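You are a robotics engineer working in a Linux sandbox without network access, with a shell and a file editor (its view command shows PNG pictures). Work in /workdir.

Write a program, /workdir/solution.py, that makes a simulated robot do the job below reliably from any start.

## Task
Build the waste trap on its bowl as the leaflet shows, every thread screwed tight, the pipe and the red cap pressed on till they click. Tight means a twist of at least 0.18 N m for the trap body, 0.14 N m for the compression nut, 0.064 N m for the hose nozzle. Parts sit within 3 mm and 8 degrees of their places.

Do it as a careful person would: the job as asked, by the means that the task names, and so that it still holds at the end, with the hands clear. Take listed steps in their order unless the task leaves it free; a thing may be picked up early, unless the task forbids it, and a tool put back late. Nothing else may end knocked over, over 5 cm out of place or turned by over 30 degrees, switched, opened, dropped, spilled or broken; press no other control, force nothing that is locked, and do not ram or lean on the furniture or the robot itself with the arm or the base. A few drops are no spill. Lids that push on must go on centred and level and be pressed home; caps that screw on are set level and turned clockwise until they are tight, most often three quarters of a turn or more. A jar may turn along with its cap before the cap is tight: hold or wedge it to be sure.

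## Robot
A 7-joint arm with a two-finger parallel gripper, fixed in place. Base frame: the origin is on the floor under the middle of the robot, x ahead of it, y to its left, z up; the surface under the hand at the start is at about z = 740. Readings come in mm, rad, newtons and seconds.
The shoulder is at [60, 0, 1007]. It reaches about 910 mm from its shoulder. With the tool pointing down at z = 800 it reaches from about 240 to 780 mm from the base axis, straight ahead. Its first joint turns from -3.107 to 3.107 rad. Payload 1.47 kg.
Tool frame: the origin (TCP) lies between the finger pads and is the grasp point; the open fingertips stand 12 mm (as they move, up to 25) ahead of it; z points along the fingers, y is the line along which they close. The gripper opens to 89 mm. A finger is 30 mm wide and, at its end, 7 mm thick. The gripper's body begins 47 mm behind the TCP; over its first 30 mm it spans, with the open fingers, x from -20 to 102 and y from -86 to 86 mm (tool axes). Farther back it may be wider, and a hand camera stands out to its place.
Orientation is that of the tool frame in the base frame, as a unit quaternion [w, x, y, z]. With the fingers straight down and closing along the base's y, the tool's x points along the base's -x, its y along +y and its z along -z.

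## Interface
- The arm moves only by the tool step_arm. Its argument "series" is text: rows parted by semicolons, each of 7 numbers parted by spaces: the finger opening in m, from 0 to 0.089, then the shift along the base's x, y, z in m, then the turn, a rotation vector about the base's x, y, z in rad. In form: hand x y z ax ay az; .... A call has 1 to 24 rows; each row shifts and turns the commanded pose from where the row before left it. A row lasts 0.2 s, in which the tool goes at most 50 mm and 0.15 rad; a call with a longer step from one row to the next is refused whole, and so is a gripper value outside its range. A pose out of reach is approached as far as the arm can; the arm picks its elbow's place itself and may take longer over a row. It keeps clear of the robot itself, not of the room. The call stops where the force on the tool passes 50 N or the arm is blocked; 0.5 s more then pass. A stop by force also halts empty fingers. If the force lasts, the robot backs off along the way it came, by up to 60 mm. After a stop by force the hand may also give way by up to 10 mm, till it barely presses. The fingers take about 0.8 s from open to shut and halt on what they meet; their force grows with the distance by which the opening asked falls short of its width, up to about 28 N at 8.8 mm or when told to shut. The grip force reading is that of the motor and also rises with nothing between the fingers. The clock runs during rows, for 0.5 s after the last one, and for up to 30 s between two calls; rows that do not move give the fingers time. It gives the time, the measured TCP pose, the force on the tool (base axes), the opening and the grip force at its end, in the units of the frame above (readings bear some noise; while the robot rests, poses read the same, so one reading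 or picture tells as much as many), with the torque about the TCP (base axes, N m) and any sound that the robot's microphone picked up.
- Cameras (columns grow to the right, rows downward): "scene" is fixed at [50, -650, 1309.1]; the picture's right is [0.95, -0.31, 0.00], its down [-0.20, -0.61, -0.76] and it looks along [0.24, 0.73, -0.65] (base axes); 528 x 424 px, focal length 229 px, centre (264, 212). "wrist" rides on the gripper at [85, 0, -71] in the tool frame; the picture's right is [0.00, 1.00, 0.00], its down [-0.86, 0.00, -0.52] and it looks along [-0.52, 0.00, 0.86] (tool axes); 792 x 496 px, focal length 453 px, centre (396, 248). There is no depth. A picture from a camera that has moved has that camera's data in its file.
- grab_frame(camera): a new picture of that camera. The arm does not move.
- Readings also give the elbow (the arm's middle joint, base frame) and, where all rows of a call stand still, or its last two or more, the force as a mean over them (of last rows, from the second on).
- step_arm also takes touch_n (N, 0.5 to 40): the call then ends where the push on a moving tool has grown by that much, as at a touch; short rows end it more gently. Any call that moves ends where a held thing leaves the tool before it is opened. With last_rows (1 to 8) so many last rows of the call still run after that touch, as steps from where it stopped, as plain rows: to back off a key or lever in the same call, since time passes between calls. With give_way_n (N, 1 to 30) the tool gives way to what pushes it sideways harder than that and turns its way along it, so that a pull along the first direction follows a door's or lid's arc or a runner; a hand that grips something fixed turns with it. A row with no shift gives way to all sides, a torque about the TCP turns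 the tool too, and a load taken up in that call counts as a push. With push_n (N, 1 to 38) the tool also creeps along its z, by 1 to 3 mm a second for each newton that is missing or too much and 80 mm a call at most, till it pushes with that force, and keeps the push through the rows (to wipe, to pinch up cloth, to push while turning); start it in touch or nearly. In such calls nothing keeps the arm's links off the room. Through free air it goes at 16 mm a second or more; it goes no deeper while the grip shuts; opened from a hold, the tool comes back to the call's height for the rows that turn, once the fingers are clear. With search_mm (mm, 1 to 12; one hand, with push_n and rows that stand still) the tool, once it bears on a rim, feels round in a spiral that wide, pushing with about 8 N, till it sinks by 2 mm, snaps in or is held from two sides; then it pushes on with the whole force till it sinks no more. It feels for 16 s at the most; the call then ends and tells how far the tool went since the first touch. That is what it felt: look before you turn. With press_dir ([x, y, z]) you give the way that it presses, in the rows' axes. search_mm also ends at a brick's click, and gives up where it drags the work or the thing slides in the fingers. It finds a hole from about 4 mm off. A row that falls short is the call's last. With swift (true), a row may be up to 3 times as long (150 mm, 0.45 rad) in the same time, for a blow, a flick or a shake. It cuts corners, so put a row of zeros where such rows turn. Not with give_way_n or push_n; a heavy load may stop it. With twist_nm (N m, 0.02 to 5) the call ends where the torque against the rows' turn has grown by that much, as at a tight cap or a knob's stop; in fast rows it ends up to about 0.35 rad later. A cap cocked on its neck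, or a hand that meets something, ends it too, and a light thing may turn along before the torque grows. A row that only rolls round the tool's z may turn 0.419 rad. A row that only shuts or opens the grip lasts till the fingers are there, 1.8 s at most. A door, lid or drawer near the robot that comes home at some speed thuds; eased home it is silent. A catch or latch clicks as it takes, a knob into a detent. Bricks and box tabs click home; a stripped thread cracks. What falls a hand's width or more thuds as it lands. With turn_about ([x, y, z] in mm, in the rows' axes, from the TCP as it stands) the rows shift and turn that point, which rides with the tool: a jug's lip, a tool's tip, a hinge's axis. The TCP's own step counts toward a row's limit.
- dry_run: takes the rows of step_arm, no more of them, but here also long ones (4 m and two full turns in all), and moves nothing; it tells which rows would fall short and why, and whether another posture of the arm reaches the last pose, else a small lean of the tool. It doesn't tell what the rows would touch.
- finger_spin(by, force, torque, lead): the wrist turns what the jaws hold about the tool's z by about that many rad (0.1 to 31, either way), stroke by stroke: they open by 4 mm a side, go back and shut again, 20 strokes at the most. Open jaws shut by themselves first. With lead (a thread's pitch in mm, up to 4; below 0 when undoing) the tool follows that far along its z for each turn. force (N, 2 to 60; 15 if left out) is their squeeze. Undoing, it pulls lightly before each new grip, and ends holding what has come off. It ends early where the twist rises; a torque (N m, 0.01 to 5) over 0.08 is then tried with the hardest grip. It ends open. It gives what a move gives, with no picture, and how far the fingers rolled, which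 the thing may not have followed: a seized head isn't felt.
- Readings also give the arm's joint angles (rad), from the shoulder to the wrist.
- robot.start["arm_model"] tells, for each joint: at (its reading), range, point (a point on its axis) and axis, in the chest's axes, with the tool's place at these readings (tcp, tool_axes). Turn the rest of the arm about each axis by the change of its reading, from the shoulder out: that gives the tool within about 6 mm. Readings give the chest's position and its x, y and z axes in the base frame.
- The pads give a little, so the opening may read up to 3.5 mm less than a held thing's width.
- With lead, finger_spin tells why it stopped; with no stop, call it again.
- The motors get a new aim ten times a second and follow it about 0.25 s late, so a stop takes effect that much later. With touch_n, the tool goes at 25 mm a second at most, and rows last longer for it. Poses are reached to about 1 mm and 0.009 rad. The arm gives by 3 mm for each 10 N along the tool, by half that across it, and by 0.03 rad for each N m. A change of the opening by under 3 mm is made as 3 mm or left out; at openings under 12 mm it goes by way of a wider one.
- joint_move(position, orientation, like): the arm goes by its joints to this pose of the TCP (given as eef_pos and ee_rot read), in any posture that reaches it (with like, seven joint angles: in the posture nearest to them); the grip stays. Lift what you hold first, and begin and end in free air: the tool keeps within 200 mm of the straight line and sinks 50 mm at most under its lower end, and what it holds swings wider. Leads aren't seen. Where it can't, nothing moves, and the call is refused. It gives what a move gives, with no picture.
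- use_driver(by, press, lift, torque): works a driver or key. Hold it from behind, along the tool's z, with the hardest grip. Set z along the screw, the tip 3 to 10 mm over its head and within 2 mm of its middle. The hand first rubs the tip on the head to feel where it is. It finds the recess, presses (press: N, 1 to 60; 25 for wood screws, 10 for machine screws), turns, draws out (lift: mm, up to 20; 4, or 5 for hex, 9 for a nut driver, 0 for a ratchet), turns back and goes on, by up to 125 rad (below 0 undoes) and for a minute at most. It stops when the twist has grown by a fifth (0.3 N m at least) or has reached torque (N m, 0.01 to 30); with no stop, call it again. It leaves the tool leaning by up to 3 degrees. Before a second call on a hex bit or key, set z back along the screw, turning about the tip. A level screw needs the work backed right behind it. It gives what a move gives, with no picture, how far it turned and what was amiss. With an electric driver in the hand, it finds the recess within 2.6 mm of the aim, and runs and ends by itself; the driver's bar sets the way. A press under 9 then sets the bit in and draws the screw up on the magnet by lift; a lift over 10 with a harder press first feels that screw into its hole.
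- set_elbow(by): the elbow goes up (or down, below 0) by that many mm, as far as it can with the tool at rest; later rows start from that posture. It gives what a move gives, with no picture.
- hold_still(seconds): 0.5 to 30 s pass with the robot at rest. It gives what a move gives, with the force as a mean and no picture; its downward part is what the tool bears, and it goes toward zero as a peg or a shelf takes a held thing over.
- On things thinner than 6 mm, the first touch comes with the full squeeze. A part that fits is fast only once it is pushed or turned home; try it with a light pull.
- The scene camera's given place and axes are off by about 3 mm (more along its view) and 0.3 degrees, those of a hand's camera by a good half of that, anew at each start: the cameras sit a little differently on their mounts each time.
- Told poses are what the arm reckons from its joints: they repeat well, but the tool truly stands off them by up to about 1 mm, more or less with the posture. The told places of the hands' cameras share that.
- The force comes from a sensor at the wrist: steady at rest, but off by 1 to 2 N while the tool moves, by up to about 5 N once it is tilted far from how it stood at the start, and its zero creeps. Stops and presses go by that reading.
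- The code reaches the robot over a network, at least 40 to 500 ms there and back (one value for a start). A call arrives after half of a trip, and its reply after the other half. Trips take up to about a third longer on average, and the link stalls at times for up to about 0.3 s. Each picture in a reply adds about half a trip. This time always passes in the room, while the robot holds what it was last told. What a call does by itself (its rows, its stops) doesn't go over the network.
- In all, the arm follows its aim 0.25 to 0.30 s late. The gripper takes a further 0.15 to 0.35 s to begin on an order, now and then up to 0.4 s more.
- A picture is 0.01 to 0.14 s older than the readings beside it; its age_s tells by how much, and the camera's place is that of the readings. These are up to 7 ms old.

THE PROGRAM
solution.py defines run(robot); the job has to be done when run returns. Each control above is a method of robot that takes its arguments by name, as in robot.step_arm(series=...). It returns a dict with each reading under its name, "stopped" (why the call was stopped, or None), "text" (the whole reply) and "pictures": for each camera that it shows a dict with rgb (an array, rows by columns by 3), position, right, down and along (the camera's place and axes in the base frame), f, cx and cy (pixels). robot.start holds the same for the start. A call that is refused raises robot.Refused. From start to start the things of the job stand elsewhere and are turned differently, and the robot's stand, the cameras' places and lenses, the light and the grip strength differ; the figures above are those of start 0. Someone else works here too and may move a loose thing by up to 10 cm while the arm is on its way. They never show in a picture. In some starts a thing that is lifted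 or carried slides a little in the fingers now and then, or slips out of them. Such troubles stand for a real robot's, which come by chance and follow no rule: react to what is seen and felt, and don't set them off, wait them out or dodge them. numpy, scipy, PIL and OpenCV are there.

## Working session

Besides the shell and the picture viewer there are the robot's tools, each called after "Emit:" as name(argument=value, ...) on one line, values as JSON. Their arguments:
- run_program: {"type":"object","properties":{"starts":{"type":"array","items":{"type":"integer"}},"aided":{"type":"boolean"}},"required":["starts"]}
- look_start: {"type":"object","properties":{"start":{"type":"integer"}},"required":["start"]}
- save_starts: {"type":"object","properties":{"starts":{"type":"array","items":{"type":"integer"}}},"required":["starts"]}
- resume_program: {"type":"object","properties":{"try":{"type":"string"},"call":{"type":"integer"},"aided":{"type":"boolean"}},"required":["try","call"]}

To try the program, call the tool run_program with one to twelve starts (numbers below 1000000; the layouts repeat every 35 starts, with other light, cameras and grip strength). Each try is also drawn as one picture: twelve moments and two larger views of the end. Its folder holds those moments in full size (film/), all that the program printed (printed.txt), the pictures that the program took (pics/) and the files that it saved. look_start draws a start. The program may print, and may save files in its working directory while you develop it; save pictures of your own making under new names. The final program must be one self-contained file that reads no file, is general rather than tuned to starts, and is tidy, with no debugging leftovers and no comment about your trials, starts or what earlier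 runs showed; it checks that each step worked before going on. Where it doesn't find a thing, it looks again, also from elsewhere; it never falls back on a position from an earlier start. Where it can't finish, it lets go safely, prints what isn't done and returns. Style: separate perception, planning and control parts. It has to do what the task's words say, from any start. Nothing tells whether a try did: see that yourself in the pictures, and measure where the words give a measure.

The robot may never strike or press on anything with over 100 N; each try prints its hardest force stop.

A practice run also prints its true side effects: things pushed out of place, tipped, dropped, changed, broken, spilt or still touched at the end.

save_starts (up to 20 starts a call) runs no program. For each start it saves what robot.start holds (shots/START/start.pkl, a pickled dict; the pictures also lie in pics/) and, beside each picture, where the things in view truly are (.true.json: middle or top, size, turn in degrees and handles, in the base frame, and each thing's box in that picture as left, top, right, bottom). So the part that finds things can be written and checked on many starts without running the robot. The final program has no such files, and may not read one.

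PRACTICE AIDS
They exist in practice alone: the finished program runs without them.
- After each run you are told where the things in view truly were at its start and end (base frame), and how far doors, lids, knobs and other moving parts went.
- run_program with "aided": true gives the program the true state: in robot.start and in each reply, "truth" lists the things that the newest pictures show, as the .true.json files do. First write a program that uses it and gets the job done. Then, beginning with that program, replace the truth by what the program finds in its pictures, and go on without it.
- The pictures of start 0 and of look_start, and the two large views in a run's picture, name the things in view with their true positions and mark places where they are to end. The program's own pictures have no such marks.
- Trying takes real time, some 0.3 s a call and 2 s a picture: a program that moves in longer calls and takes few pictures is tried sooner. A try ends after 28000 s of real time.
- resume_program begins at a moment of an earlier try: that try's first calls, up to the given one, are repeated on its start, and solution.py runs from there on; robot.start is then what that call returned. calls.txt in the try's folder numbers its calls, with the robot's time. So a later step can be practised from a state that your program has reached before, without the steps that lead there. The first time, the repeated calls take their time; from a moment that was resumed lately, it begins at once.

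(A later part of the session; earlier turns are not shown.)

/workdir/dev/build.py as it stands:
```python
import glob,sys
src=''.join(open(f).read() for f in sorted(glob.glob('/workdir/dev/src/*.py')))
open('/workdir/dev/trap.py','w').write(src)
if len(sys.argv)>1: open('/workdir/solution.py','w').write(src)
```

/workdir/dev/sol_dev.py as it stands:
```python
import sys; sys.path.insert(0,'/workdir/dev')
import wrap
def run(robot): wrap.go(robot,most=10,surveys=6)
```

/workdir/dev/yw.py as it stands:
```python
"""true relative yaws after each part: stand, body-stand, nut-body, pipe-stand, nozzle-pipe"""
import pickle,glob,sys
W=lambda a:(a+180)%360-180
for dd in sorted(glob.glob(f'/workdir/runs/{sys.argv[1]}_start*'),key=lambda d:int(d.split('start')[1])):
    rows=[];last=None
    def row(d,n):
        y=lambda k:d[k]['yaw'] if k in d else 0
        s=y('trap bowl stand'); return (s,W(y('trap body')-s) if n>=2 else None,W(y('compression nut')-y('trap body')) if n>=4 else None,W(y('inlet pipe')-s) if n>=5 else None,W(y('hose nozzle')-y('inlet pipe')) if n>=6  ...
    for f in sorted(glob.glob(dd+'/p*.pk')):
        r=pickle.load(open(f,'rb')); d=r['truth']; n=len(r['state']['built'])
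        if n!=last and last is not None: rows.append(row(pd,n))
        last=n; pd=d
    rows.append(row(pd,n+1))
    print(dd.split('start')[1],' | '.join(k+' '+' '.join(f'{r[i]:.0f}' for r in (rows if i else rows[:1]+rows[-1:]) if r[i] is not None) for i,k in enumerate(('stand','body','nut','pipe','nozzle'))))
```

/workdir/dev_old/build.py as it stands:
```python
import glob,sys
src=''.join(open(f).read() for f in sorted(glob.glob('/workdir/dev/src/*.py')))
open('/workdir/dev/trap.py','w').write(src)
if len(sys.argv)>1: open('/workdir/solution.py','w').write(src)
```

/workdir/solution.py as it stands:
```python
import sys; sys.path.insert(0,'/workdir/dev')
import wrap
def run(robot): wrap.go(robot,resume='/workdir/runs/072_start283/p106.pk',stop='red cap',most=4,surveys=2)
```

Emit:
resume_program(try="072_start283", call=640, aided=true)

```text
start 283: the program ran to its end; ended at 1370 s after 64 calls; force stops 0; side effects: none; picture: runs/075_start283/film.png
truly, at the start (base frame, mm): trap bowl stand middle [376.0, 473.0, 770.0], turned 138.0 degrees; sealing ring middle [171.0, 602.0, 768.0], turned -53.0 degrees; compression washer middle [110.0, 682.0, 769.0], turned -53.0 degrees; flat washer middle [607.0, 219.0, 768.0], turned -34.0 degrees; trap body middle [310.0, 670.0, 787.0], turned -179.0 degrees; compression nut middle [217.0, 775.0, 761.0], turned -132.0 degrees; inlet pipe middle [585.0, 356.0, 771.0], turned 104.0 degrees; hose nozzle middle [731.0, 211.0, 752.0], turned 61.0 degrees; blanking cap middle [532.0, 188.0, 758.0], turned -20.0 degrees
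truly, at the end (base frame, mm): trap bowl stand middle [375.0, 472.0, 770.0], turned 124.0 degrees; flat washer middle [607.0, 219.0, 768.0], turned -34.0 degrees; trap body middle [364.0, 465.0, 825.0], turned 123.0 degrees; compression nut middle [375.0, 472.0, 858.0], turned 144.0 degrees; inlet pipe middle [389.0, 452.0, 875.0], turned 126.0 degrees; hose nozzle middle [413.0, 418.0, 908.0], turned -81.0 degrees; blanking cap middle [532.0, 188.0, 758.0], turned -20.0 degrees; inlet parts board middle [596.0, 310.0, 759.0], turned -34.0 degrees; trap leaflet middle [592.0, 710.0, 873.0], turned -43.0 degrees; trap parts board middle [196.0, 685.0, 754.0], turned -53.0 degrees
Not done: red cap, flat washer.
```

```bash
cd /workdir && cp dev/sol_dev.py solution.py
```

```text
(no output)
```

Emit:
run_program(starts=[291,292,293,294,295,296,297,298,299,303,312,314], aided=true)

```text
start 291: the program ran to its end; ended at 1190 s after 595 calls; force stops 0; side effects: none; picture: runs/076_start291/film.png
truly, at the start (base frame, mm): trap bowl stand middle [385.0, 378.0, 770.0], turned 94.0 degrees; sealing ring middle [174.0, 524.0, 768.0], turned -56.0 degrees; compression washer middle [118.0, 607.0, 769.0], turned -56.0 degrees; flat washer middle [634.0, 113.0, 768.0], turned -37.0 degrees; trap body middle [17.0, 704.0, 767.0], turned 32.0 degrees; compression nut middle [192.0, 650.0, 761.0], turned 109.0 degrees; inlet pipe middle [673.0, 252.0, 797.0], turned -36.0 degrees; hose nozzle middle [618.0, 197.0, 769.0], turned 46.0 degrees; blanking cap middle [543.0, 243.0, 758.0], turned 21.0 degrees; inlet parts board middle [628.0, 205.0, 759.0], turned -37.0 degrees
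truly, at the end (base frame, mm): trap bowl stand middle [385.0, 378.0, 770.0], turned 94.0 degrees; flat washer middle [384.0, 378.0, 912.0], turned 6.0 degrees; trap body middle [373.0, 377.0, 825.0], turned 95.0 degrees; compression nut middle [385.0, 378.0, 858.0], turned 77.0 degrees; inlet pipe middle [387.0, 353.0, 875.0], turned 93.0 degrees; hose nozzle middle [389.0, 312.0, 908.0], turned 117.0 degrees; blanking cap middle [389.0, 312.0, 921.0], turned -36.0 degrees; trap leaflet middle [580.0, 651.0, 873.0], turned -48.0 degrees; trap parts board middle [204.0, 605.0, 754.0], turned -56.0 degrees; inlet parts board middle [628.0, 205.0, 759.0], turned -37.0 degrees
hose nozzle: it is no longer where it was
The trap is built.

start 292: the program ran to its end; ended at 1042 s after 521 calls; force stops 0; side effects: none; picture: runs/076_start292/film.png
truly, at the start (base frame, mm): trap bowl stand middle [254.0, 420.0, 770.0], turned 170.0 degrees; sealing ring middle [36.0, 578.0, 768.0], turned -59.0 degrees; compression washer middle [-14.0, 664.0, 769.0], turned -59.0 degrees; flat washer middle [544.0, 102.0, 768.0], turned -41.0 degrees; trap body middle [218.0, 630.0, 787.0], turned 39.0 degrees; compression nut middle [114.0, 630.0, 761.0], turned 102.0 degrees; inlet pipe middle [594.0, 237.0, 797.0], turned -41.0 degrees; hose nozzle middle [527.0, 184.0, 769.0], turned 75.0 degrees; blanking cap middle [497.0, 309.0, 758.0], turned -144.0 degrees; inlet parts board middle [545.0, 194.0, 759.0], turned -41.0 degrees
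truly, at the end (base frame, mm): trap bowl stand middle [254.0, 420.0, 770.0], turned 169.0 degrees; flat washer middle [254.0, 421.0, 912.0], turned 23.0 degrees; trap body middle [251.0, 407.0, 825.0], turned 169.0 degrees; compression nut middle [254.0, 420.0, 858.0], turned 65.0 degrees; inlet pipe middle [278.0, 416.0, 875.0], turned 171.0 degrees; hose nozzle middle [319.0, 409.0, 908.0], turned 59.0 degrees; blanking cap middle [319.0, 409.0, 921.0], turned -93.0 degrees; trap leaflet middle [550.0, 602.0, 873.0], turned -44.0 degrees; trap parts board middle [72.0, 657.0, 754.0], turned -59.0 degrees
The trap is built.

start 293: the program ran to its end; ended at 1445 s after 627 calls; force stops 0; side effects: none; picture: runs/076_start293/film.png
truly, at the start (base frame, mm): trap bowl stand middle [339.0, 419.0, 770.0], turned 37.0 degrees; sealing ring middle [59.0, 573.0, 768.0], turned -62.0 degrees; compression washer middle [13.0, 662.0, 769.0], turned -62.0 degrees; flat washer middle [489.0, 154.0, 768.0], turned -50.0 degrees; trap body middle [180.0, 605.0, 787.0], turned -175.0 degrees; compression nut middle [109.0, 766.0, 761.0], turned -17.0 degrees; inlet pipe middle [670.0, 253.0, 765.0], turned -83.0 degrees; hose nozzle middle [479.0, 251.0, 769.0], turned 53.0 degrees; blanking cap middle [388.0, 173.0, 758.0], turned 57.0 degrees; inlet parts board middle [504.0, 245.0, 759.0], turned -50.0 degrees
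truly, at the end (base frame, mm): trap bowl stand middle [337.0, 419.0, 770.0], turned 27.0 degrees; flat washer middle [337.0, 420.0, 912.0], turned -14.0 degrees; trap body middle [332.0, 431.0, 825.0], turned 22.0 degrees; compression nut middle [337.0, 419.0, 858.0], turned -59.0 degrees; inlet pipe middle [315.0, 408.0, 875.0], turned 26.0 degrees; hose nozzle middle [278.0, 390.0, 908.0], turned 57.0 degrees; blanking cap middle [278.0, 390.0, 921.0], turned 14.0 degrees; trap leaflet middle [532.0, 635.0, 873.0], turned -46.0 degrees; inlet parts board middle [504.0, 245.0, 759.0], turned -50.0 degrees; trap parts board middle [99.0, 650.0, 754.0], turned -62.0 degrees
sealing ring: it has left the fingers
compression washer: it has left the fingers
compression washer: it is no longer where it was
The trap is built.

start 294: the program ran to its end; ended at 1055 s after 529 calls; force stops 0; side effects: none; picture: runs/076_start294/film.png
truly, at the start (base frame, mm): trap bowl stand middle [301.0, 327.0, 770.0], turned -49.0 degrees; flat washer middle [484.0, 37.0, 768.0], turned -50.0 degrees; trap body middle [260.0, 550.0, 787.0], turned -63.0 degrees; compression nut middle [98.0, 666.0, 761.0], turned 159.0 degrees; inlet pipe middle [554.0, 163.0, 797.0], turned -50.0 degrees; hose nozzle middle [484.0, 140.0, 769.0], turned -63.0 degrees; blanking cap middle [489.0, 242.0, 758.0], turned -71.0 degrees; trap leaflet middle [470.0, 602.0, 873.0], turned -48.0 degrees; inlet parts board middle [499.0, 128.0, 759.0], turned -50.0 degrees
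truly, at the end (base frame, mm): trap bowl stand middle [299.0, 326.0, 770.0], turned -54.0 degrees; flat washer middle [299.0, 326.0, 912.0], turned -5.0 degrees; trap body middle [310.0, 333.0, 825.0], turned -54.0 degrees; compression nut middle [299.0, 326.0, 858.0], turned 115.0 degrees; inlet pipe middle [285.0, 346.0, 875.0], turned -54.0 degrees; hose nozzle middle [260.0, 379.0, 908.0], turned 47.0 degrees; blanking cap middle [260.0, 379.0, 921.0], turned 12.0 degrees; trap parts board middle [115.0, 533.0, 754.0], turned -47.0 degrees; trap leaflet middle [470.0, 602.0, 873.0], turned -48.0 degrees; inlet parts board middle [499.0, 128.0, 759.0], turned -50.0 degrees
compression nut: the fingers missed it
The trap is built.

start 295: the program ran to its end; ended at 1070 s after 518 calls; force stops 0; side effects: none; picture: runs/076_start295/film.png
truly, at the start (base frame, mm): trap bowl stand middle [391.0, 447.0, 770.0], turned 61.0 degrees; sealing ring middle [223.0, 586.0, 768.0], turned -24.0 degrees; compression washer middle [132.0, 627.0, 769.0], turned -24.0 degrees; flat washer middle [620.0, 163.0, 768.0], turned -45.0 degrees; trap body middle [308.0, 703.0, 787.0], turned 14.0 degrees; compression nut middle [53.0, 639.0, 758.0], turned -161.0 degrees; inlet pipe middle [588.0, 242.0, 774.0], turned -87.0 degrees; hose nozzle middle [703.0, 169.0, 769.0], turned 74.0 degrees; blanking cap middle [536.0, 203.0, 758.0], turned 70.0 degrees
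truly, at the end (base frame, mm): trap bowl stand middle [390.0, 446.0, 770.0], turned 59.0 degrees; flat washer middle [390.0, 446.0, 912.0], turned -5.0 degrees; trap body middle [379.0, 453.0, 825.0], turned 58.0 degrees; compression nut middle [390.0, 446.0, 858.0], turned 73.0 degrees; inlet pipe middle [378.0, 424.0, 875.0], turned 60.0 degrees; hose nozzle middle [357.0, 389.0, 908.0], turned 113.0 degrees; blanking cap middle [357.0, 389.0, 921.0], turned 90.0 degrees; trap leaflet middle [626.0, 662.0, 873.0], turned -44.0 degrees; inlet parts board middle [628.0, 255.0, 759.0], turned -45.0 degrees; trap parts board middle [206.0, 670.0, 754.0], turned -24.0 degrees
The trap is built.

start 296: the program ran to its end; ended at 1171 s after 579 calls; force stops 0; side effects: none; picture: runs/076_start296/film.png
truly, at the start (base frame, mm): trap bowl stand middle [315.0, 396.0, 770.0], turned 156.0 degrees; sealing ring middle [160.0, 567.0, 768.0], turned -41.0 degrees; compression washer middle [84.0, 633.0, 769.0], turned -41.0 degrees; flat washer middle [575.0, 174.0, 768.0], turned -41.0 degrees; trap body middle [347.0, 674.0, 784.0], turned 18.0 degrees; compression nut middle [137.0, 811.0, 758.0], turned 4.0 degrees; inlet pipe middle [625.0, 310.0, 797.0], turned -41.0 degrees; hose nozzle middle [682.0, 214.0, 769.0], turned 41.0 degrees; blanking cap middle [478.0, 300.0, 758.0], turned 80.0 degrees; inlet parts board middle [577.0, 267.0, 759.0], turned -41.0 degrees
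truly, at the end (base frame, mm): trap bowl stand middle [315.0, 399.0, 770.0], turned 151.0 degrees; flat washer middle [315.0, 399.0, 912.0], turned 6.0 degrees; trap body middle [309.0, 387.0, 825.0], turned 152.0 degrees; compression nut middle [315.0, 399.0, 857.0], turned -2.0 degrees; inlet pipe middle [336.0, 387.0, 875.0], turned 151.0 degrees; hose nozzle middle [373.0, 367.0, 908.0], turned 2.0 degrees; blanking cap middle [373.0, 367.0, 921.0], turned 37.0 degrees; trap parts board middle [168.0, 653.0, 754.0], turned -41.0 degrees; inlet parts board middle [577.0, 267.0, 759.0], turned -41.0 degrees; trap leaflet middle [562.0, 675.0, 873.0], turned -45.0 degrees
The trap is built.

start 297: the program ran to its end; ended at 1038 s after 478 calls; force stops 0; side effects: none; picture: runs/076_start297/film.png
truly, at the start (base frame, mm): trap bowl stand middle [505.0, 113.0, 770.0], turned -96.0 degrees; sealing ring middle [433.0, 343.0, 768.0], turned -77.0 degrees; compression washer middle [412.0, 440.0, 769.0], turned -77.0 degrees; flat washer middle [435.0, -255.0, 768.0], turned -88.0 degrees; trap body middle [561.0, 390.0, 787.0], turned 95.0 degrees; compression nut middle [339.0, 428.0, 760.0], turned -76.0 degrees; inlet pipe middle [568.0, -199.0, 797.0], turned -88.0 degrees; hose nozzle middle [535.0, -302.0, 769.0], turned -67.0 degrees; blanking cap middle [375.0, -266.0, 758.0], turned 169.0 degrees; trap leaflet middle [773.0, 159.0, 873.0], turned -91.0 degrees; trap parts board middle [491.0, 407.0, 754.0], turned -77.0 degrees; inlet parts board middle [504.0, -193.0, 759.0], turned -88.0 degrees
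truly, at the end (base frame, mm): trap bowl stand middle [504.0, 113.0, 770.0], turned -102.0 degrees; flat washer middle [503.0, 113.0, 912.0], turned -39.0 degrees; trap body middle [516.0, 110.0, 825.0], turned -102.0 degrees; compression nut middle [504.0, 113.0, 858.0], turned 113.0 degrees; inlet pipe middle [509.0, 137.0, 875.0], turned -102.0 degrees; hose nozzle middle [518.0, 178.0, 908.0], turned 30.0 degrees; blanking cap middle [518.0, 178.0, 921.0], turned 132.0 degrees; trap leaflet middle [773.0, 159.0, 873.0], turned -91.0 degrees; trap parts board middle [491.0, 407.0, 754.0], turned -77.0 degrees; inlet parts board middle [503.0, -193.0, 759.0], turned -88.0 degrees
The trap is built.

start 298: the program ran to its end; ended at 1752 s after 803 calls; force stops 0; side effects: none; picture: runs/076_start298/film.png
truly, at the start (base frame, mm): trap bowl stand middle [358.0, 313.0, 770.0], turned 43.0 degrees; sealing ring middle [134.0, 472.0, 768.0], turned -37.0 degrees; compression washer middle [53.0, 532.0, 769.0], turned -37.0 degrees; flat washer middle [581.0, 46.0, 768.0], turned -29.0 degrees; trap body middle [237.0, 575.0, 787.0], turned 37.0 degrees; compression nut middle [82.0, 416.0, 759.0], turned 58.0 degrees; inlet pipe middle [714.0, 141.0, 764.0], turned -43.0 degrees; hose nozzle middle [665.0, -31.0, 753.0], turned -109.0 degrees; blanking cap middle [543.0, 156.0, 758.0], turned 154.0 degrees; inlet parts board middle [563.0, 137.0, 759.0], turned -29.0 degrees
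truly, at the end (base frame, mm): trap bowl stand middle [357.0, 312.0, 770.0], turned 36.0 degrees; flat washer middle [357.0, 312.0, 912.0], turned 9.0 degrees; trap body middle [350.0, 323.0, 825.0], turned 32.0 degrees; compression nut middle [357.0, 312.0, 858.0], turned 40.0 degrees; inlet pipe middle [337.0, 297.0, 875.0], turned 37.0 degrees; hose nozzle middle [304.0, 273.0, 908.0], turned -158.0 degrees; blanking cap middle [304.0, 273.0, 921.0], turned -157.0 degrees; trap leaflet middle [562.0, 534.0, 873.0], turned -45.0 degrees; inlet parts board middle [563.0, 137.0, 759.0], turned -29.0 degrees; trap parts board middle [135.0, 558.0, 754.0], turned -37.0 degrees
truly, parts that move: worktop joint sample thumb wheel turns from 0 (shut) to 1080 (open) degrees: 0 at the start, 0 to 0 on the way, 0 at the end
sealing ring: it does not sit as it should
trap body: it does not face as it should
inlet pipe: it has left the fingers
The trap is built.

start 299: the program ran to its end; ended at 1172 s after 592 calls; force stops 0; side effects: none; picture: runs/076_start299/film.png
truly, at the start (base frame, mm): trap bowl stand middle [496.0, 142.0, 770.0], turned 64.0 degrees; sealing ring middle [540.0, 353.0, 768.0], turned -82.0 degrees; compression washer middle [526.0, 452.0, 769.0], turned -82.0 degrees; flat washer middle [536.0, -217.0, 768.0], turned -71.0 degrees; trap body middle [687.0, 522.0, 787.0], turned -55.0 degrees; compression nut middle [447.0, 451.0, 758.0], turned -122.0 degrees; inlet pipe middle [622.0, -135.0, 774.0], turned -141.0 degrees; hose nozzle middle [584.0, -310.0, 753.0], turned 10.0 degrees; blanking cap middle [570.0, -102.0, 759.0], turned 144.0 degrees; inlet parts board middle [582.0, -137.0, 759.0],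 turned -71.0 degrees
truly, at the end (base frame, mm): trap bowl stand middle [496.0, 141.0, 770.0], turned 64.0 degrees; flat washer middle [497.0, 141.0, 912.0], turned -25.0 degrees; trap body middle [484.0, 147.0, 825.0], turned 65.0 degrees; compression nut middle [496.0, 141.0, 858.0], turned -131.0 degrees; inlet pipe middle [486.0, 119.0, 875.0], turned 65.0 degrees; hose nozzle middle [468.0, 82.0, 908.0], turned -129.0 degrees; blanking cap middle [468.0, 82.0, 921.0], turned -155.0 degrees; trap parts board middle [603.0, 412.0, 754.0], turned -82.0 degrees; inlet parts board middle [582.0, -137.0, 759.0], turned -71.0 degrees; trap leaflet middle [877.0, 130.0, 873.0], turned -91.0 degrees
sealing ring: it has left the fingers
The trap is built.

start 303: the program ran to its end; ended at 1392 s after 666 calls; force stops 0; side effects: none; picture: runs/076_start303/film.png
truly, at the start (base frame, mm): trap bowl stand middle [398.0, 427.0, 770.0], turned -158.0 degrees; sealing ring middle [150.0, 615.0, 768.0], turned -60.0 degrees; compression washer middle [101.0, 702.0, 769.0], turned -60.0 degrees; flat washer middle [600.0, 164.0, 768.0], turned -56.0 degrees; trap body middle [295.0, 694.0, 787.0], turned 81.0 degrees; compression nut middle [230.0, 810.0, 761.0], turned 139.0 degrees; inlet pipe middle [669.0, 225.0, 784.0], turned 8.0 degrees; hose nozzle middle [561.0, 222.0, 769.0], turned -56.0 degrees; blanking cap middle [618.0, 442.0, 746.0], turned -36.0 degrees; inlet parts board middle [625.0, 253.0, 759.0], turned -56.0 degrees
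truly, at the end (base frame, mm): trap bowl stand middle [398.0, 426.0, 770.0], turned -163.0 degrees; flat washer middle [398.0, 426.0, 912.0], turned -26.0 degrees; trap body middle [401.0, 414.0, 825.0], turned -164.0 degrees; compression nut middle [398.0, 426.0, 858.0], turned 108.0 degrees; inlet pipe middle [421.0, 433.0, 875.0], turned -164.0 degrees; hose nozzle middle [461.0, 444.0, 908.0], turned -41.0 degrees; blanking cap middle [461.0, 444.0, 921.0], turned 55.0 degrees; inlet parts board middle [625.0, 253.0, 759.0], turned -56.0 degrees; trap leaflet middle [595.0, 712.0, 873.0], turned -46.0 degrees; trap parts board middle [187.0, 693.0, 754.0], turned -60.0 degrees
truly, parts that move: worktop joint sample thumb wheel turns from 0 (shut) to 1080 (open) degrees: 0 at the start, 0 to 0 on the way, 0 at the end
sealing ring: it has left the fingers
compression nut: it is no longer where it was
The trap is built.

start 312: the program ran to its end; ended at 1828 s after 879 calls; force stops 0; side effects: none; picture: runs/076_start312/film.png
truly, at the start (base frame, mm): trap bowl stand middle [380.0, 395.0, 770.0], turned -64.0 degrees; sealing ring middle [188.0, 478.0, 768.0], turned -26.0 degrees; compression washer middle [98.0, 523.0, 769.0], turned -26.0 degrees; flat washer middle [556.0, 102.0, 768.0], turned -51.0 degrees; trap body middle [388.0, 597.0, 767.0], turned -108.0 degrees; compression nut middle [104.0, 655.0, 761.0], turned -156.0 degrees; inlet pipe middle [689.0, 222.0, 768.0], turned -31.0 degrees; hose nozzle middle [512.0, 156.0, 769.0], turned -51.0 degrees; blanking cap middle [560.0, 300.0, 758.0], turned -82.0 degrees; inlet parts board middle [573.0, 192.0, 759.0], turned -51.0 degrees
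truly, at the end (base frame, mm): trap bowl stand middle [379.0, 394.0, 770.0], turned -69.0 degrees; flat washer middle [379.0, 394.0, 912.0], turned -3.0 degrees; trap body middle [392.0, 398.0, 825.0], turned -72.0 degrees; compression nut middle [379.0, 394.0, 858.0], turned 159.0 degrees; inlet pipe middle [370.0, 417.0, 875.0], turned -68.0 degrees; hose nozzle middle [355.0, 455.0, 908.0], turned 35.0 degrees; blanking cap middle [355.0, 455.0, 921.0], turned -136.0 degrees; trap leaflet middle [591.0, 570.0, 873.0], turned -46.0 degrees; trap parts board middle [174.0, 563.0, 754.0], turned -26.0 degrees; inlet parts board middle [573.0, 192.0, 759.0], turned -51.0 degrees
trap body: it does not face as it should
inlet pipe: it is not on the trap
inlet pipe: it does not go on
The trap is built.

start 314: the program ran to its end; ended at 1107 s after 484 calls; force stops 0; side effects: none; picture: runs/076_start314/film.png
truly, at the start (base frame, mm): trap bowl stand middle [356.0, 317.0, 770.0], turned -146.0 degrees; sealing ring middle [89.0, 431.0, 768.0], turned -45.0 degrees; compression washer middle [18.0, 502.0, 769.0], turned -45.0 degrees; flat washer middle [588.0, 39.0, 768.0], turned -27.0 degrees; trap body middle [227.0, 542.0, 787.0], turned -88.0 degrees; compression nut middle [93.0, 614.0, 761.0], turned 75.0 degrees; inlet pipe middle [667.0, 103.0, 768.0], turned 5.0 degrees; hose nozzle middle [526.0, 70.0, 769.0], turned -27.0 degrees; blanking cap middle [482.0, 25.0, 758.0], turned 65.0 degrees; trap leaflet middle [561.0, 541.0, 873.0], turned -45.0 degrees; inlet parts board middle [566.0, 128.0, 759.0], turned -27.0 degrees
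truly, at the end (base frame, mm): trap bowl stand middle [354.0, 315.0, 770.0], turned -149.0 degrees; flat washer middle [354.0, 314.0, 912.0], turned 10.0 degrees; trap body middle [360.0, 304.0, 825.0], turned -149.0 degrees; compression nut middle [354.0, 315.0, 858.0], turned 12.0 degrees; inlet pipe middle [375.0, 328.0, 875.0], turned -149.0 degrees; hose nozzle middle [410.0, 349.0, 908.0], turned 5.0 degrees; blanking cap middle [410.0, 349.0, 921.0], turned 170.0 degrees; trap leaflet middle [561.0, 541.0, 873.0], turned -45.0 degrees; inlet parts board middle [566.0, 128.0, 759.0], turned -27.0 degrees; trap parts board middle [103.0, 516.0, 754.0], turned -45.0 degrees
The trap is built.
```

```bash
cd /workdir; python3 dev/build.py x; cp solution.py dev/cand_076.py; cp dev/fallback_067.py solution.py; python3 dev/yw.py '07[26]'; grep -E '^==' runs/076_start312/log.txt | sed -n '/======== inlet pipe/,/======== hose/p' | cut -c1-200 | grep -v -E 'carry|hover\(\)|find_loose ->|track_stand|close_on|== *pick|recheck' | head -64
```

```text
233 stand -158 -169 | body 4 4 0 0 0 0 0 | nut -143 -143 -143 -143 -143 | pipe -1 -1 -1 -1 | nozzle 158 158 158
280 stand -100 -105 | body 5 5 0 0 0 0 0 | nut -138 -138 -138 -138 -138 | pipe 0 0 0 0 | nozzle 120 120 120
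281 stand -148 -151 | body 6 6 0 0 0 0 0 | nut 75 75 74 75 75 | pipe 0 0 0 0 | nozzle -36 -36 -36
282 stand 18 9 | body 5 5 -1 -1 0 0 0 | nut 20 20 19 20 20 | pipe 0 0 0 0 | nozzle 84 84 84
283 stand 138 124 | body 5 5 -1 -1 -1 | nut 21 21 21 | pipe 2 2 | nozzle -85
284 stand -122 -124 | body 5 5 1 1 1 1 | nut -100 -100 -100 -99 | pipe 0 1 1 | nozzle 86 87
285 stand -168 -172 | body 4 5 0 0 0 0 0 | nut 53 53 53 53 53 | pipe 0 0 0 0 | nozzle 62 62 62
286 stand -9 -10 | body 7 7 3 3 3 3 3 | nut -178 -178 -178 -178 -178 | pipe -2 -2 -2 -2 | nozzle -28 -28 -28
287 stand -149 -153 | body 6 6 0 0 0 0 0 | nut -120 -120 -120 -120 -120 | pipe 3 3 3 3 | nozzle -34 -34 -33
288 stand 7 -2 | body 6 6 0 0 0 0 0 | nut 146 146 146 146 146 | pipe 0 0 0 0 | nozzle 97 97 97
289 stand 144 139 | body 6 6 2 2 3 3 3 | nut -35 -35 -35 -35 -35 | pipe -1 0 0 0 | nozzle 154 154 154
290 stand -67 -72 | body 5 5 -1 -1 -1 -1 -1 | nut 122 122 122 122 122 | pipe -1 -1 -1 -1 | nozzle 163 163 163
291 stand 94 94 | body 6 6 1 1 1 1 1 | nut -18 -18 -18 -18 -18 | pipe -1 -1 -1 -1 | nozzle 24 24 24
292 stand 170 169 | body 5 5 0 0 0 0 0 | nut -105 -105 -104 -104 -104 | pipe 1 2 2 2 | nozzle -112 -112 -112
293 stand 37 27 | body 2 2 -5 -5 -5 -5 -5 | nut -81 -81 -81 -81 -81 | pipe -1 -1 -1 -1 | nozzle 31 31 31
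294 stand -49 -54 | body 5 5 -1 -1 -1 0 0 | nut 170 170 170 169 169 | pipe 0 0 0 0 | nozzle 101 101 101
295 stand 61 59 | body 4 4 -1 -1 -1 -1 -1 | nut 14 14 15 15 15 | pipe 1 1 1 1 | nozzle 53 53 53
296 stand 156 151 | body 4 4 0 0 1 1 1 | nut -154 -154 -154 -154 -154 | pipe 0 0 0 0 | nozzle -149 -149 -149
297 stand -96 -102 | body 5 5 0 0 0 0 0 | nut -145 -145 -145 -145 -145 | pipe 0 0 0 0 | nozzle 132 132 132
298 stand 43 36 | body 2 2 -4 -4 -4 -4 -4 | nut 8 8 8 8 8 | pipe 0 0 1 1 | nozzle 166 165 165
299 stand 64 64 | body 6 6 0 0 1 1 1 | nut 164 164 164 164 164 | pipe 0 1 1 1 | nozzle 166 166 166
303 stand -158 -163 | body 5 5 -1 -1 -1 -1 -1 | nut -89 -89 -88 -88 -88 | pipe -2 -1 -1 -1 | nozzle 123 123 123
312 stand -64 -69 | body 3 3 -3 -3 -3 -3 -3 | nut -129 -129 -129 -129 -129 | pipe 1 0 1 1 | nozzle 104 103 103
314 stand -146 -149 | body 5 5 0 0 0 0 0 | nut 161 161 161 161 161 | pipe 0 0 0 0 | nozzle 154 154 154
== ======== inlet pipe call 413 cpu 115
== find_loose(inlet pipe) #413 t=975
==   search(inlet pipe [pic61 pic62]) -> S(<[686.8 171.4 771.5] t90.1 y148.7> o0.97 s0.53 m1.18) mid[689.2 222.6 768.2] true@0:[689.0, 222.0, 768.0] t90 y-31.0 z[734.0, 803.0] cpu5
== transfer() -> T(G(w55/69 <[-81.7   0.   -1.3] t80.0 y-91.3>) rest <[669.8 -29.6 767.3] t90.0 y-130.0>) 
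==   read_hold() -> <[-82.    0.2  -0.6] t80.3 y-91.3> true@0:[689.0, 222.0, 793.0] t90 y-31.0 z[759.0, 828.0]
== put_down(<[669.8 -29.6 767.3] t90.0 y-130.0>) #434 t=1009
==   read_hold() -> <[-81.6   0.   -0.7] t80.3 y-91.3> true@0:[619.0, -20.0, 794.0] t90 y50.0 z[759.0, 828.0]
==   touch_down() -> -8.78 
== find_loose(inlet pipe) #443 t=1034
==   search(inlet pipe [pic66 pic67]) -> S(<[671.7 -29.4 759.4] t83.8 y-131.1> o0.98 s0.59 m1.21) mid[621.3 -19.  759.2] true@0:[621.0, -19.0, 759.0] t84 y49.0 z[717.0, 801.0] cpu3
== transfer() -> T(G(w55/69 <[37.   0.  86.5] t150.0 y113.6>) rest None) 
==   read_hold() -> <[37.1  0.2 86.5] t149.7 y113.0> true@0:[621.0, -19.0, 784.0] t84 y49.0 z[742.0, 825.0]
== set_on() #466 t=1068
==     read_hold() -> <[36.4 -0.2 86.6] t149.9 y113.0> true@0:[405.0, 395.0, 934.0] t0 y-174.0 z[888.0, 979.0]
==   hover -> <[378.7 394.9 830.5] t0.0 y5.6> 
==   touch_down() -> None 
== press_home(inlet pipe) #475 t=1107
==   inspect(inlet pipe) #478 t=1112
==     read_on_trap() -> S(<[379.1 394.7 832.5] t2.4 y5.8> o0.98 s0.51 m1.14) mid[405.5 396.6 876.5] true@0:[405.0, 396.0, 876.0] t2 y-174.0 z[829.0, 923.0] cpu4
==   inspect -> <[379.1 394.7 832.5] t2.4 y5.8> 
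==   regrasp(inlet pipe -1.83) #489 t=1126
==   inspect(inlet pipe) #500 t=1151
==     read_on_trap() -> S(<[379.4 397.8 828.4] t1.9 y113.2> o0.95 s0.34 m0.99) mid[370.3 419.3 874.2] true@0:[370.0, 418.0, 876.0] t2 y-68.0 z[829.0, 923.0] cpu4
==   inspect -> <[379.4 397.8 828.4] t1.9 y113.2> 
== press_home SETBACK it is not on the trap
== recover() #510 t=1164
== inspect(inlet pipe) #512 t=1171
==   read_on_trap() -> S(<[379.6 398.1 828. ] t2.0 y113.3> o0.95 s0.33 m0.99) mid[370.4 419.4 873.9] true@0:[370.0, 418.0, 876.0] t2 y-68.0 z[829.0, 923.0] cpu4
== inspect -> <[379.6 398.1 828. ] t2.0 y113.3> 
== transfer() -> T(G(w55/69 <[ 0.  -0.  96.1] t180.0 y-62.0>) rest None) 
==   read_hold() -> <[-2.  -0.7 97.8] t179.9 y-60.5> true@0:[372.0, 416.0, 915.0] t1 y-68.0 z[870.0, 961.0]
== set_on() #530 t=1201
==     read_hold() -> <[-2.7 -0.9 97.4] t179.7 y-60.4> true@0:[373.0, 416.0, 936.0] t3 y-69.0 z[888.0, 983.0]
==   hover -> <[379.8 394.6 829.7] t0.0 y110.9> 
==   touch_down() -> -3.84 
==   press() -> 16.4 
==     read_hold() -> <[-1.9 -0.9 96.9] t179.3 y-59.0> true@0:[374.0, 417.0, 936.0] t3 y-69.0 z[888.0, 985.0]
==   hover -> <[379.8 394.8 830. ] t0.0 y110.9> 
==   touch_down() -> -4.13 
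==   press() -> 16.4 
==     read_hold() -> <[-1.  -0.6 95.1] t179.0 y-58.3> true@0:[374.0, 418.0, 937.0] t4 y-67.0 z[888.0, 985.0]
==   hover -> <[379.9 394.7 830.3] t0.0 y110.9> 
==   touch_down() -> -2.88 
==   press() -> 16.6 
== set_on SETBACK it does not go on
== recover() #581 t=1266
==   put_down(<[205.  587.8 752.1] t0.2 y130.7>) #581 t=1266
==     read_hold() -> <[ 0.9 -0.4 94.5] t177.9 y-57.7> true@0:[192.0, 608.0, 828.0] t5 y-47.0 z[779.0, 877.0]
==     touch_down() -> -10.5 
== find_loose(inlet pipe) #589 t=1294
==   search(inlet pipe [pic85 pic86]) -> S(<[249.5 594.5 771.4] t84.4 y-144.8> o0.97 s0.57 m1.21) mid[203.1 616.5 770.8] true@0:[203.0, 616.0, 771.0] t84 y35.0 z[729.0, 813.0] cpu3
== transfer() -> T(G(w55/69 <[-67.4   0.   59.1] t120.0 y-99.5>) rest None) 
==   read_hold() -> <[-67.9  -0.8  59.1] t119.2 y-98.8> true@0:[203.0, 616.0, 795.0] t84 y34.0 z[754.0, 837.0]
== set_on() #608 t=1321
==     read_hold() -> <[-67.5  -1.   59.3] t119.3 y-98.7> true@0:[357.0, 406.0, 933.0] t1 y-23.0 z[887.0, 979.0]
==   hover -> <[379.4 393.7 830.7] t0.0 y156.4> 
==   touch_down() -> -5.13 
==   press() -> 0.4 
== press_home(inlet pipe) #631 t=1362
==   inspect(inlet pipe) #634 t=1366
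==     read_on_trap() -> S(<[379.8 396.9 830.7] t1.5 y157.7> o0.97 s0.33 m1.00) mid[356.2 405.3 875.5] true@0:[356.0, 404.0, 876.0] t2 y-24.0 z[829.0, 923.0] cpu4
==   inspect -> <[379.8 396.9 830.7] t1.5 y157.7> 
==   regrasp(inlet pipe 0.816) #642 t=1375
==   inspect(inlet pipe) #653 t=1398
```

```bash
cd /workdir && ls dev dev/src && wc -l dev/src/* && cmp solution.py dev/fallback_067.py; ls runs | tail -5
```

```text
dev:
__pycache__
build.py
cand_076.py
cover.py
crop.py
data.py
ed.py
fallback_046.py
fallback_067.py
geo.py
holds.py
leaf.py
lg.sh
meas.py
meas2.py
mont.py
ov.py
par.sh
pk.py
sh.py
smoke.py
sol_dev.py
sol_inject.py
src
src_v1
src_v10
src_v2
src_v3
src_v4
src_v5
src_v6
src_v7
src_v8
src_v9
sum.py
trap.py
truth.py
tw.py
v.sh
viz.py
wrap.py
xlib.py
yw.py

dev/src:
00_head.py
10_shapes.py
15_kit.py
20_vision.py
24_layout.py
26_parts.py
28_world.py
30_chain.py
40_plan.py
50_control.py
60_job.py
   135 dev/src/00_head.py
   223 dev/src/10_shapes.py
    82 dev/src/15_kit.py
   218 dev/src/20_vision.py
   103 dev/src/24_layout.py
   325 dev/src/26_parts.py
   199 dev/src/28_world.py
    91 dev/src/30_chain.py
   564 dev/src/40_plan.py
   368 dev/src/50_control.py
   418 dev/src/60_job.py
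  2726 total
076_start298
076_start299
076_start303
076_start312
076_start314
```

```bash
cd /workdir && grep -n "def entered" -A32 dev/src/28_world.py; grep -n "entered" dev/src/*
```

```text
85:    def entered(self, part, pose):
86-        """Whether a part sits far enough on the trap to be screwed or pressed home from there."""
87-        seat = self.seat(part)
88-        highest = 0.6 * part.mouth if part.clicks else part.thread + 2.3 if part.aslant else part.mouth + 2
89-        return flat_distance(pose.p, seat.p) < 3.5 and pose.p[2] - seat.p[2] < highest and pose.tilt < deg(25 if part.ring else 9)
90-
91-    def branches(self):
92-        return [pose.apply(piece.cloud(8)) for part, pose in self.built.items() for piece in part.shape.pieces[1:]]
93-
94-    def read_layout(self, pictures, opening):
95-        """Finds the table, the boards, the stand and the leaflet in a survey, and sets the camera right by them."""
96-        self.lens.balance(pictures)
97-        centre = np.mean([picture.camera.p for picture in pictures], 0)
98-        raised, ground = (Ground(pictures, height, centre, 900) for height in (TABLE + SLAB, TABLE))
99-        boards, stand = find_boards(pictures, raised), find_stand(pictures, raised, self.branches())
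100-        if stand is None:
101-            return False
102-        self.boards, self.stand = boards, stand
103-        *slabs, (_, self.stand) = calibrate(self.lens, pictures, self.slabs(), opening)
104-        self.boards = [(shape, Pose([*slabs[k // 2][1].p[:2], TABLE], pose.R)) for k, (shape, pose) in enumerate(boards)]
105-        self.stand.p[2] = TABLE
106-        self.outline = find_table(ground, self.slabs())
107-        leaflet = find_leaflet(pictures, ground, self.outline)
108-        self.leaflet = self.leaflet if leaflet is None else [(LEAFLET, leaflet)]
109-        return True
110-
111-    def read_parts(self, pictures, parts):
112-        """Finds loose parts afresh, the large ones first so that no small one is seen in them."""
113-        for part in parts:
114-            self.loose.pop(part, None)
115-        for part in sorted(parts, key=lambda part: (part.ring, -part.shape.radius)):
116-            sighting = search(part, pictures, self)
117-            if sighting:
dev/src/28_world.py:85:    def entered(self, part, pose):
dev/src/60_job.py:212:            if self.world.entered(part, pose):
dev/src/60_job.py:282:            return self.world.entered(part, hand.held) and not self.world.stand_has_moved([hand.picture()])
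dev/src/60_job.py:361:            if seen is None or not world.entered(part, seen):
```

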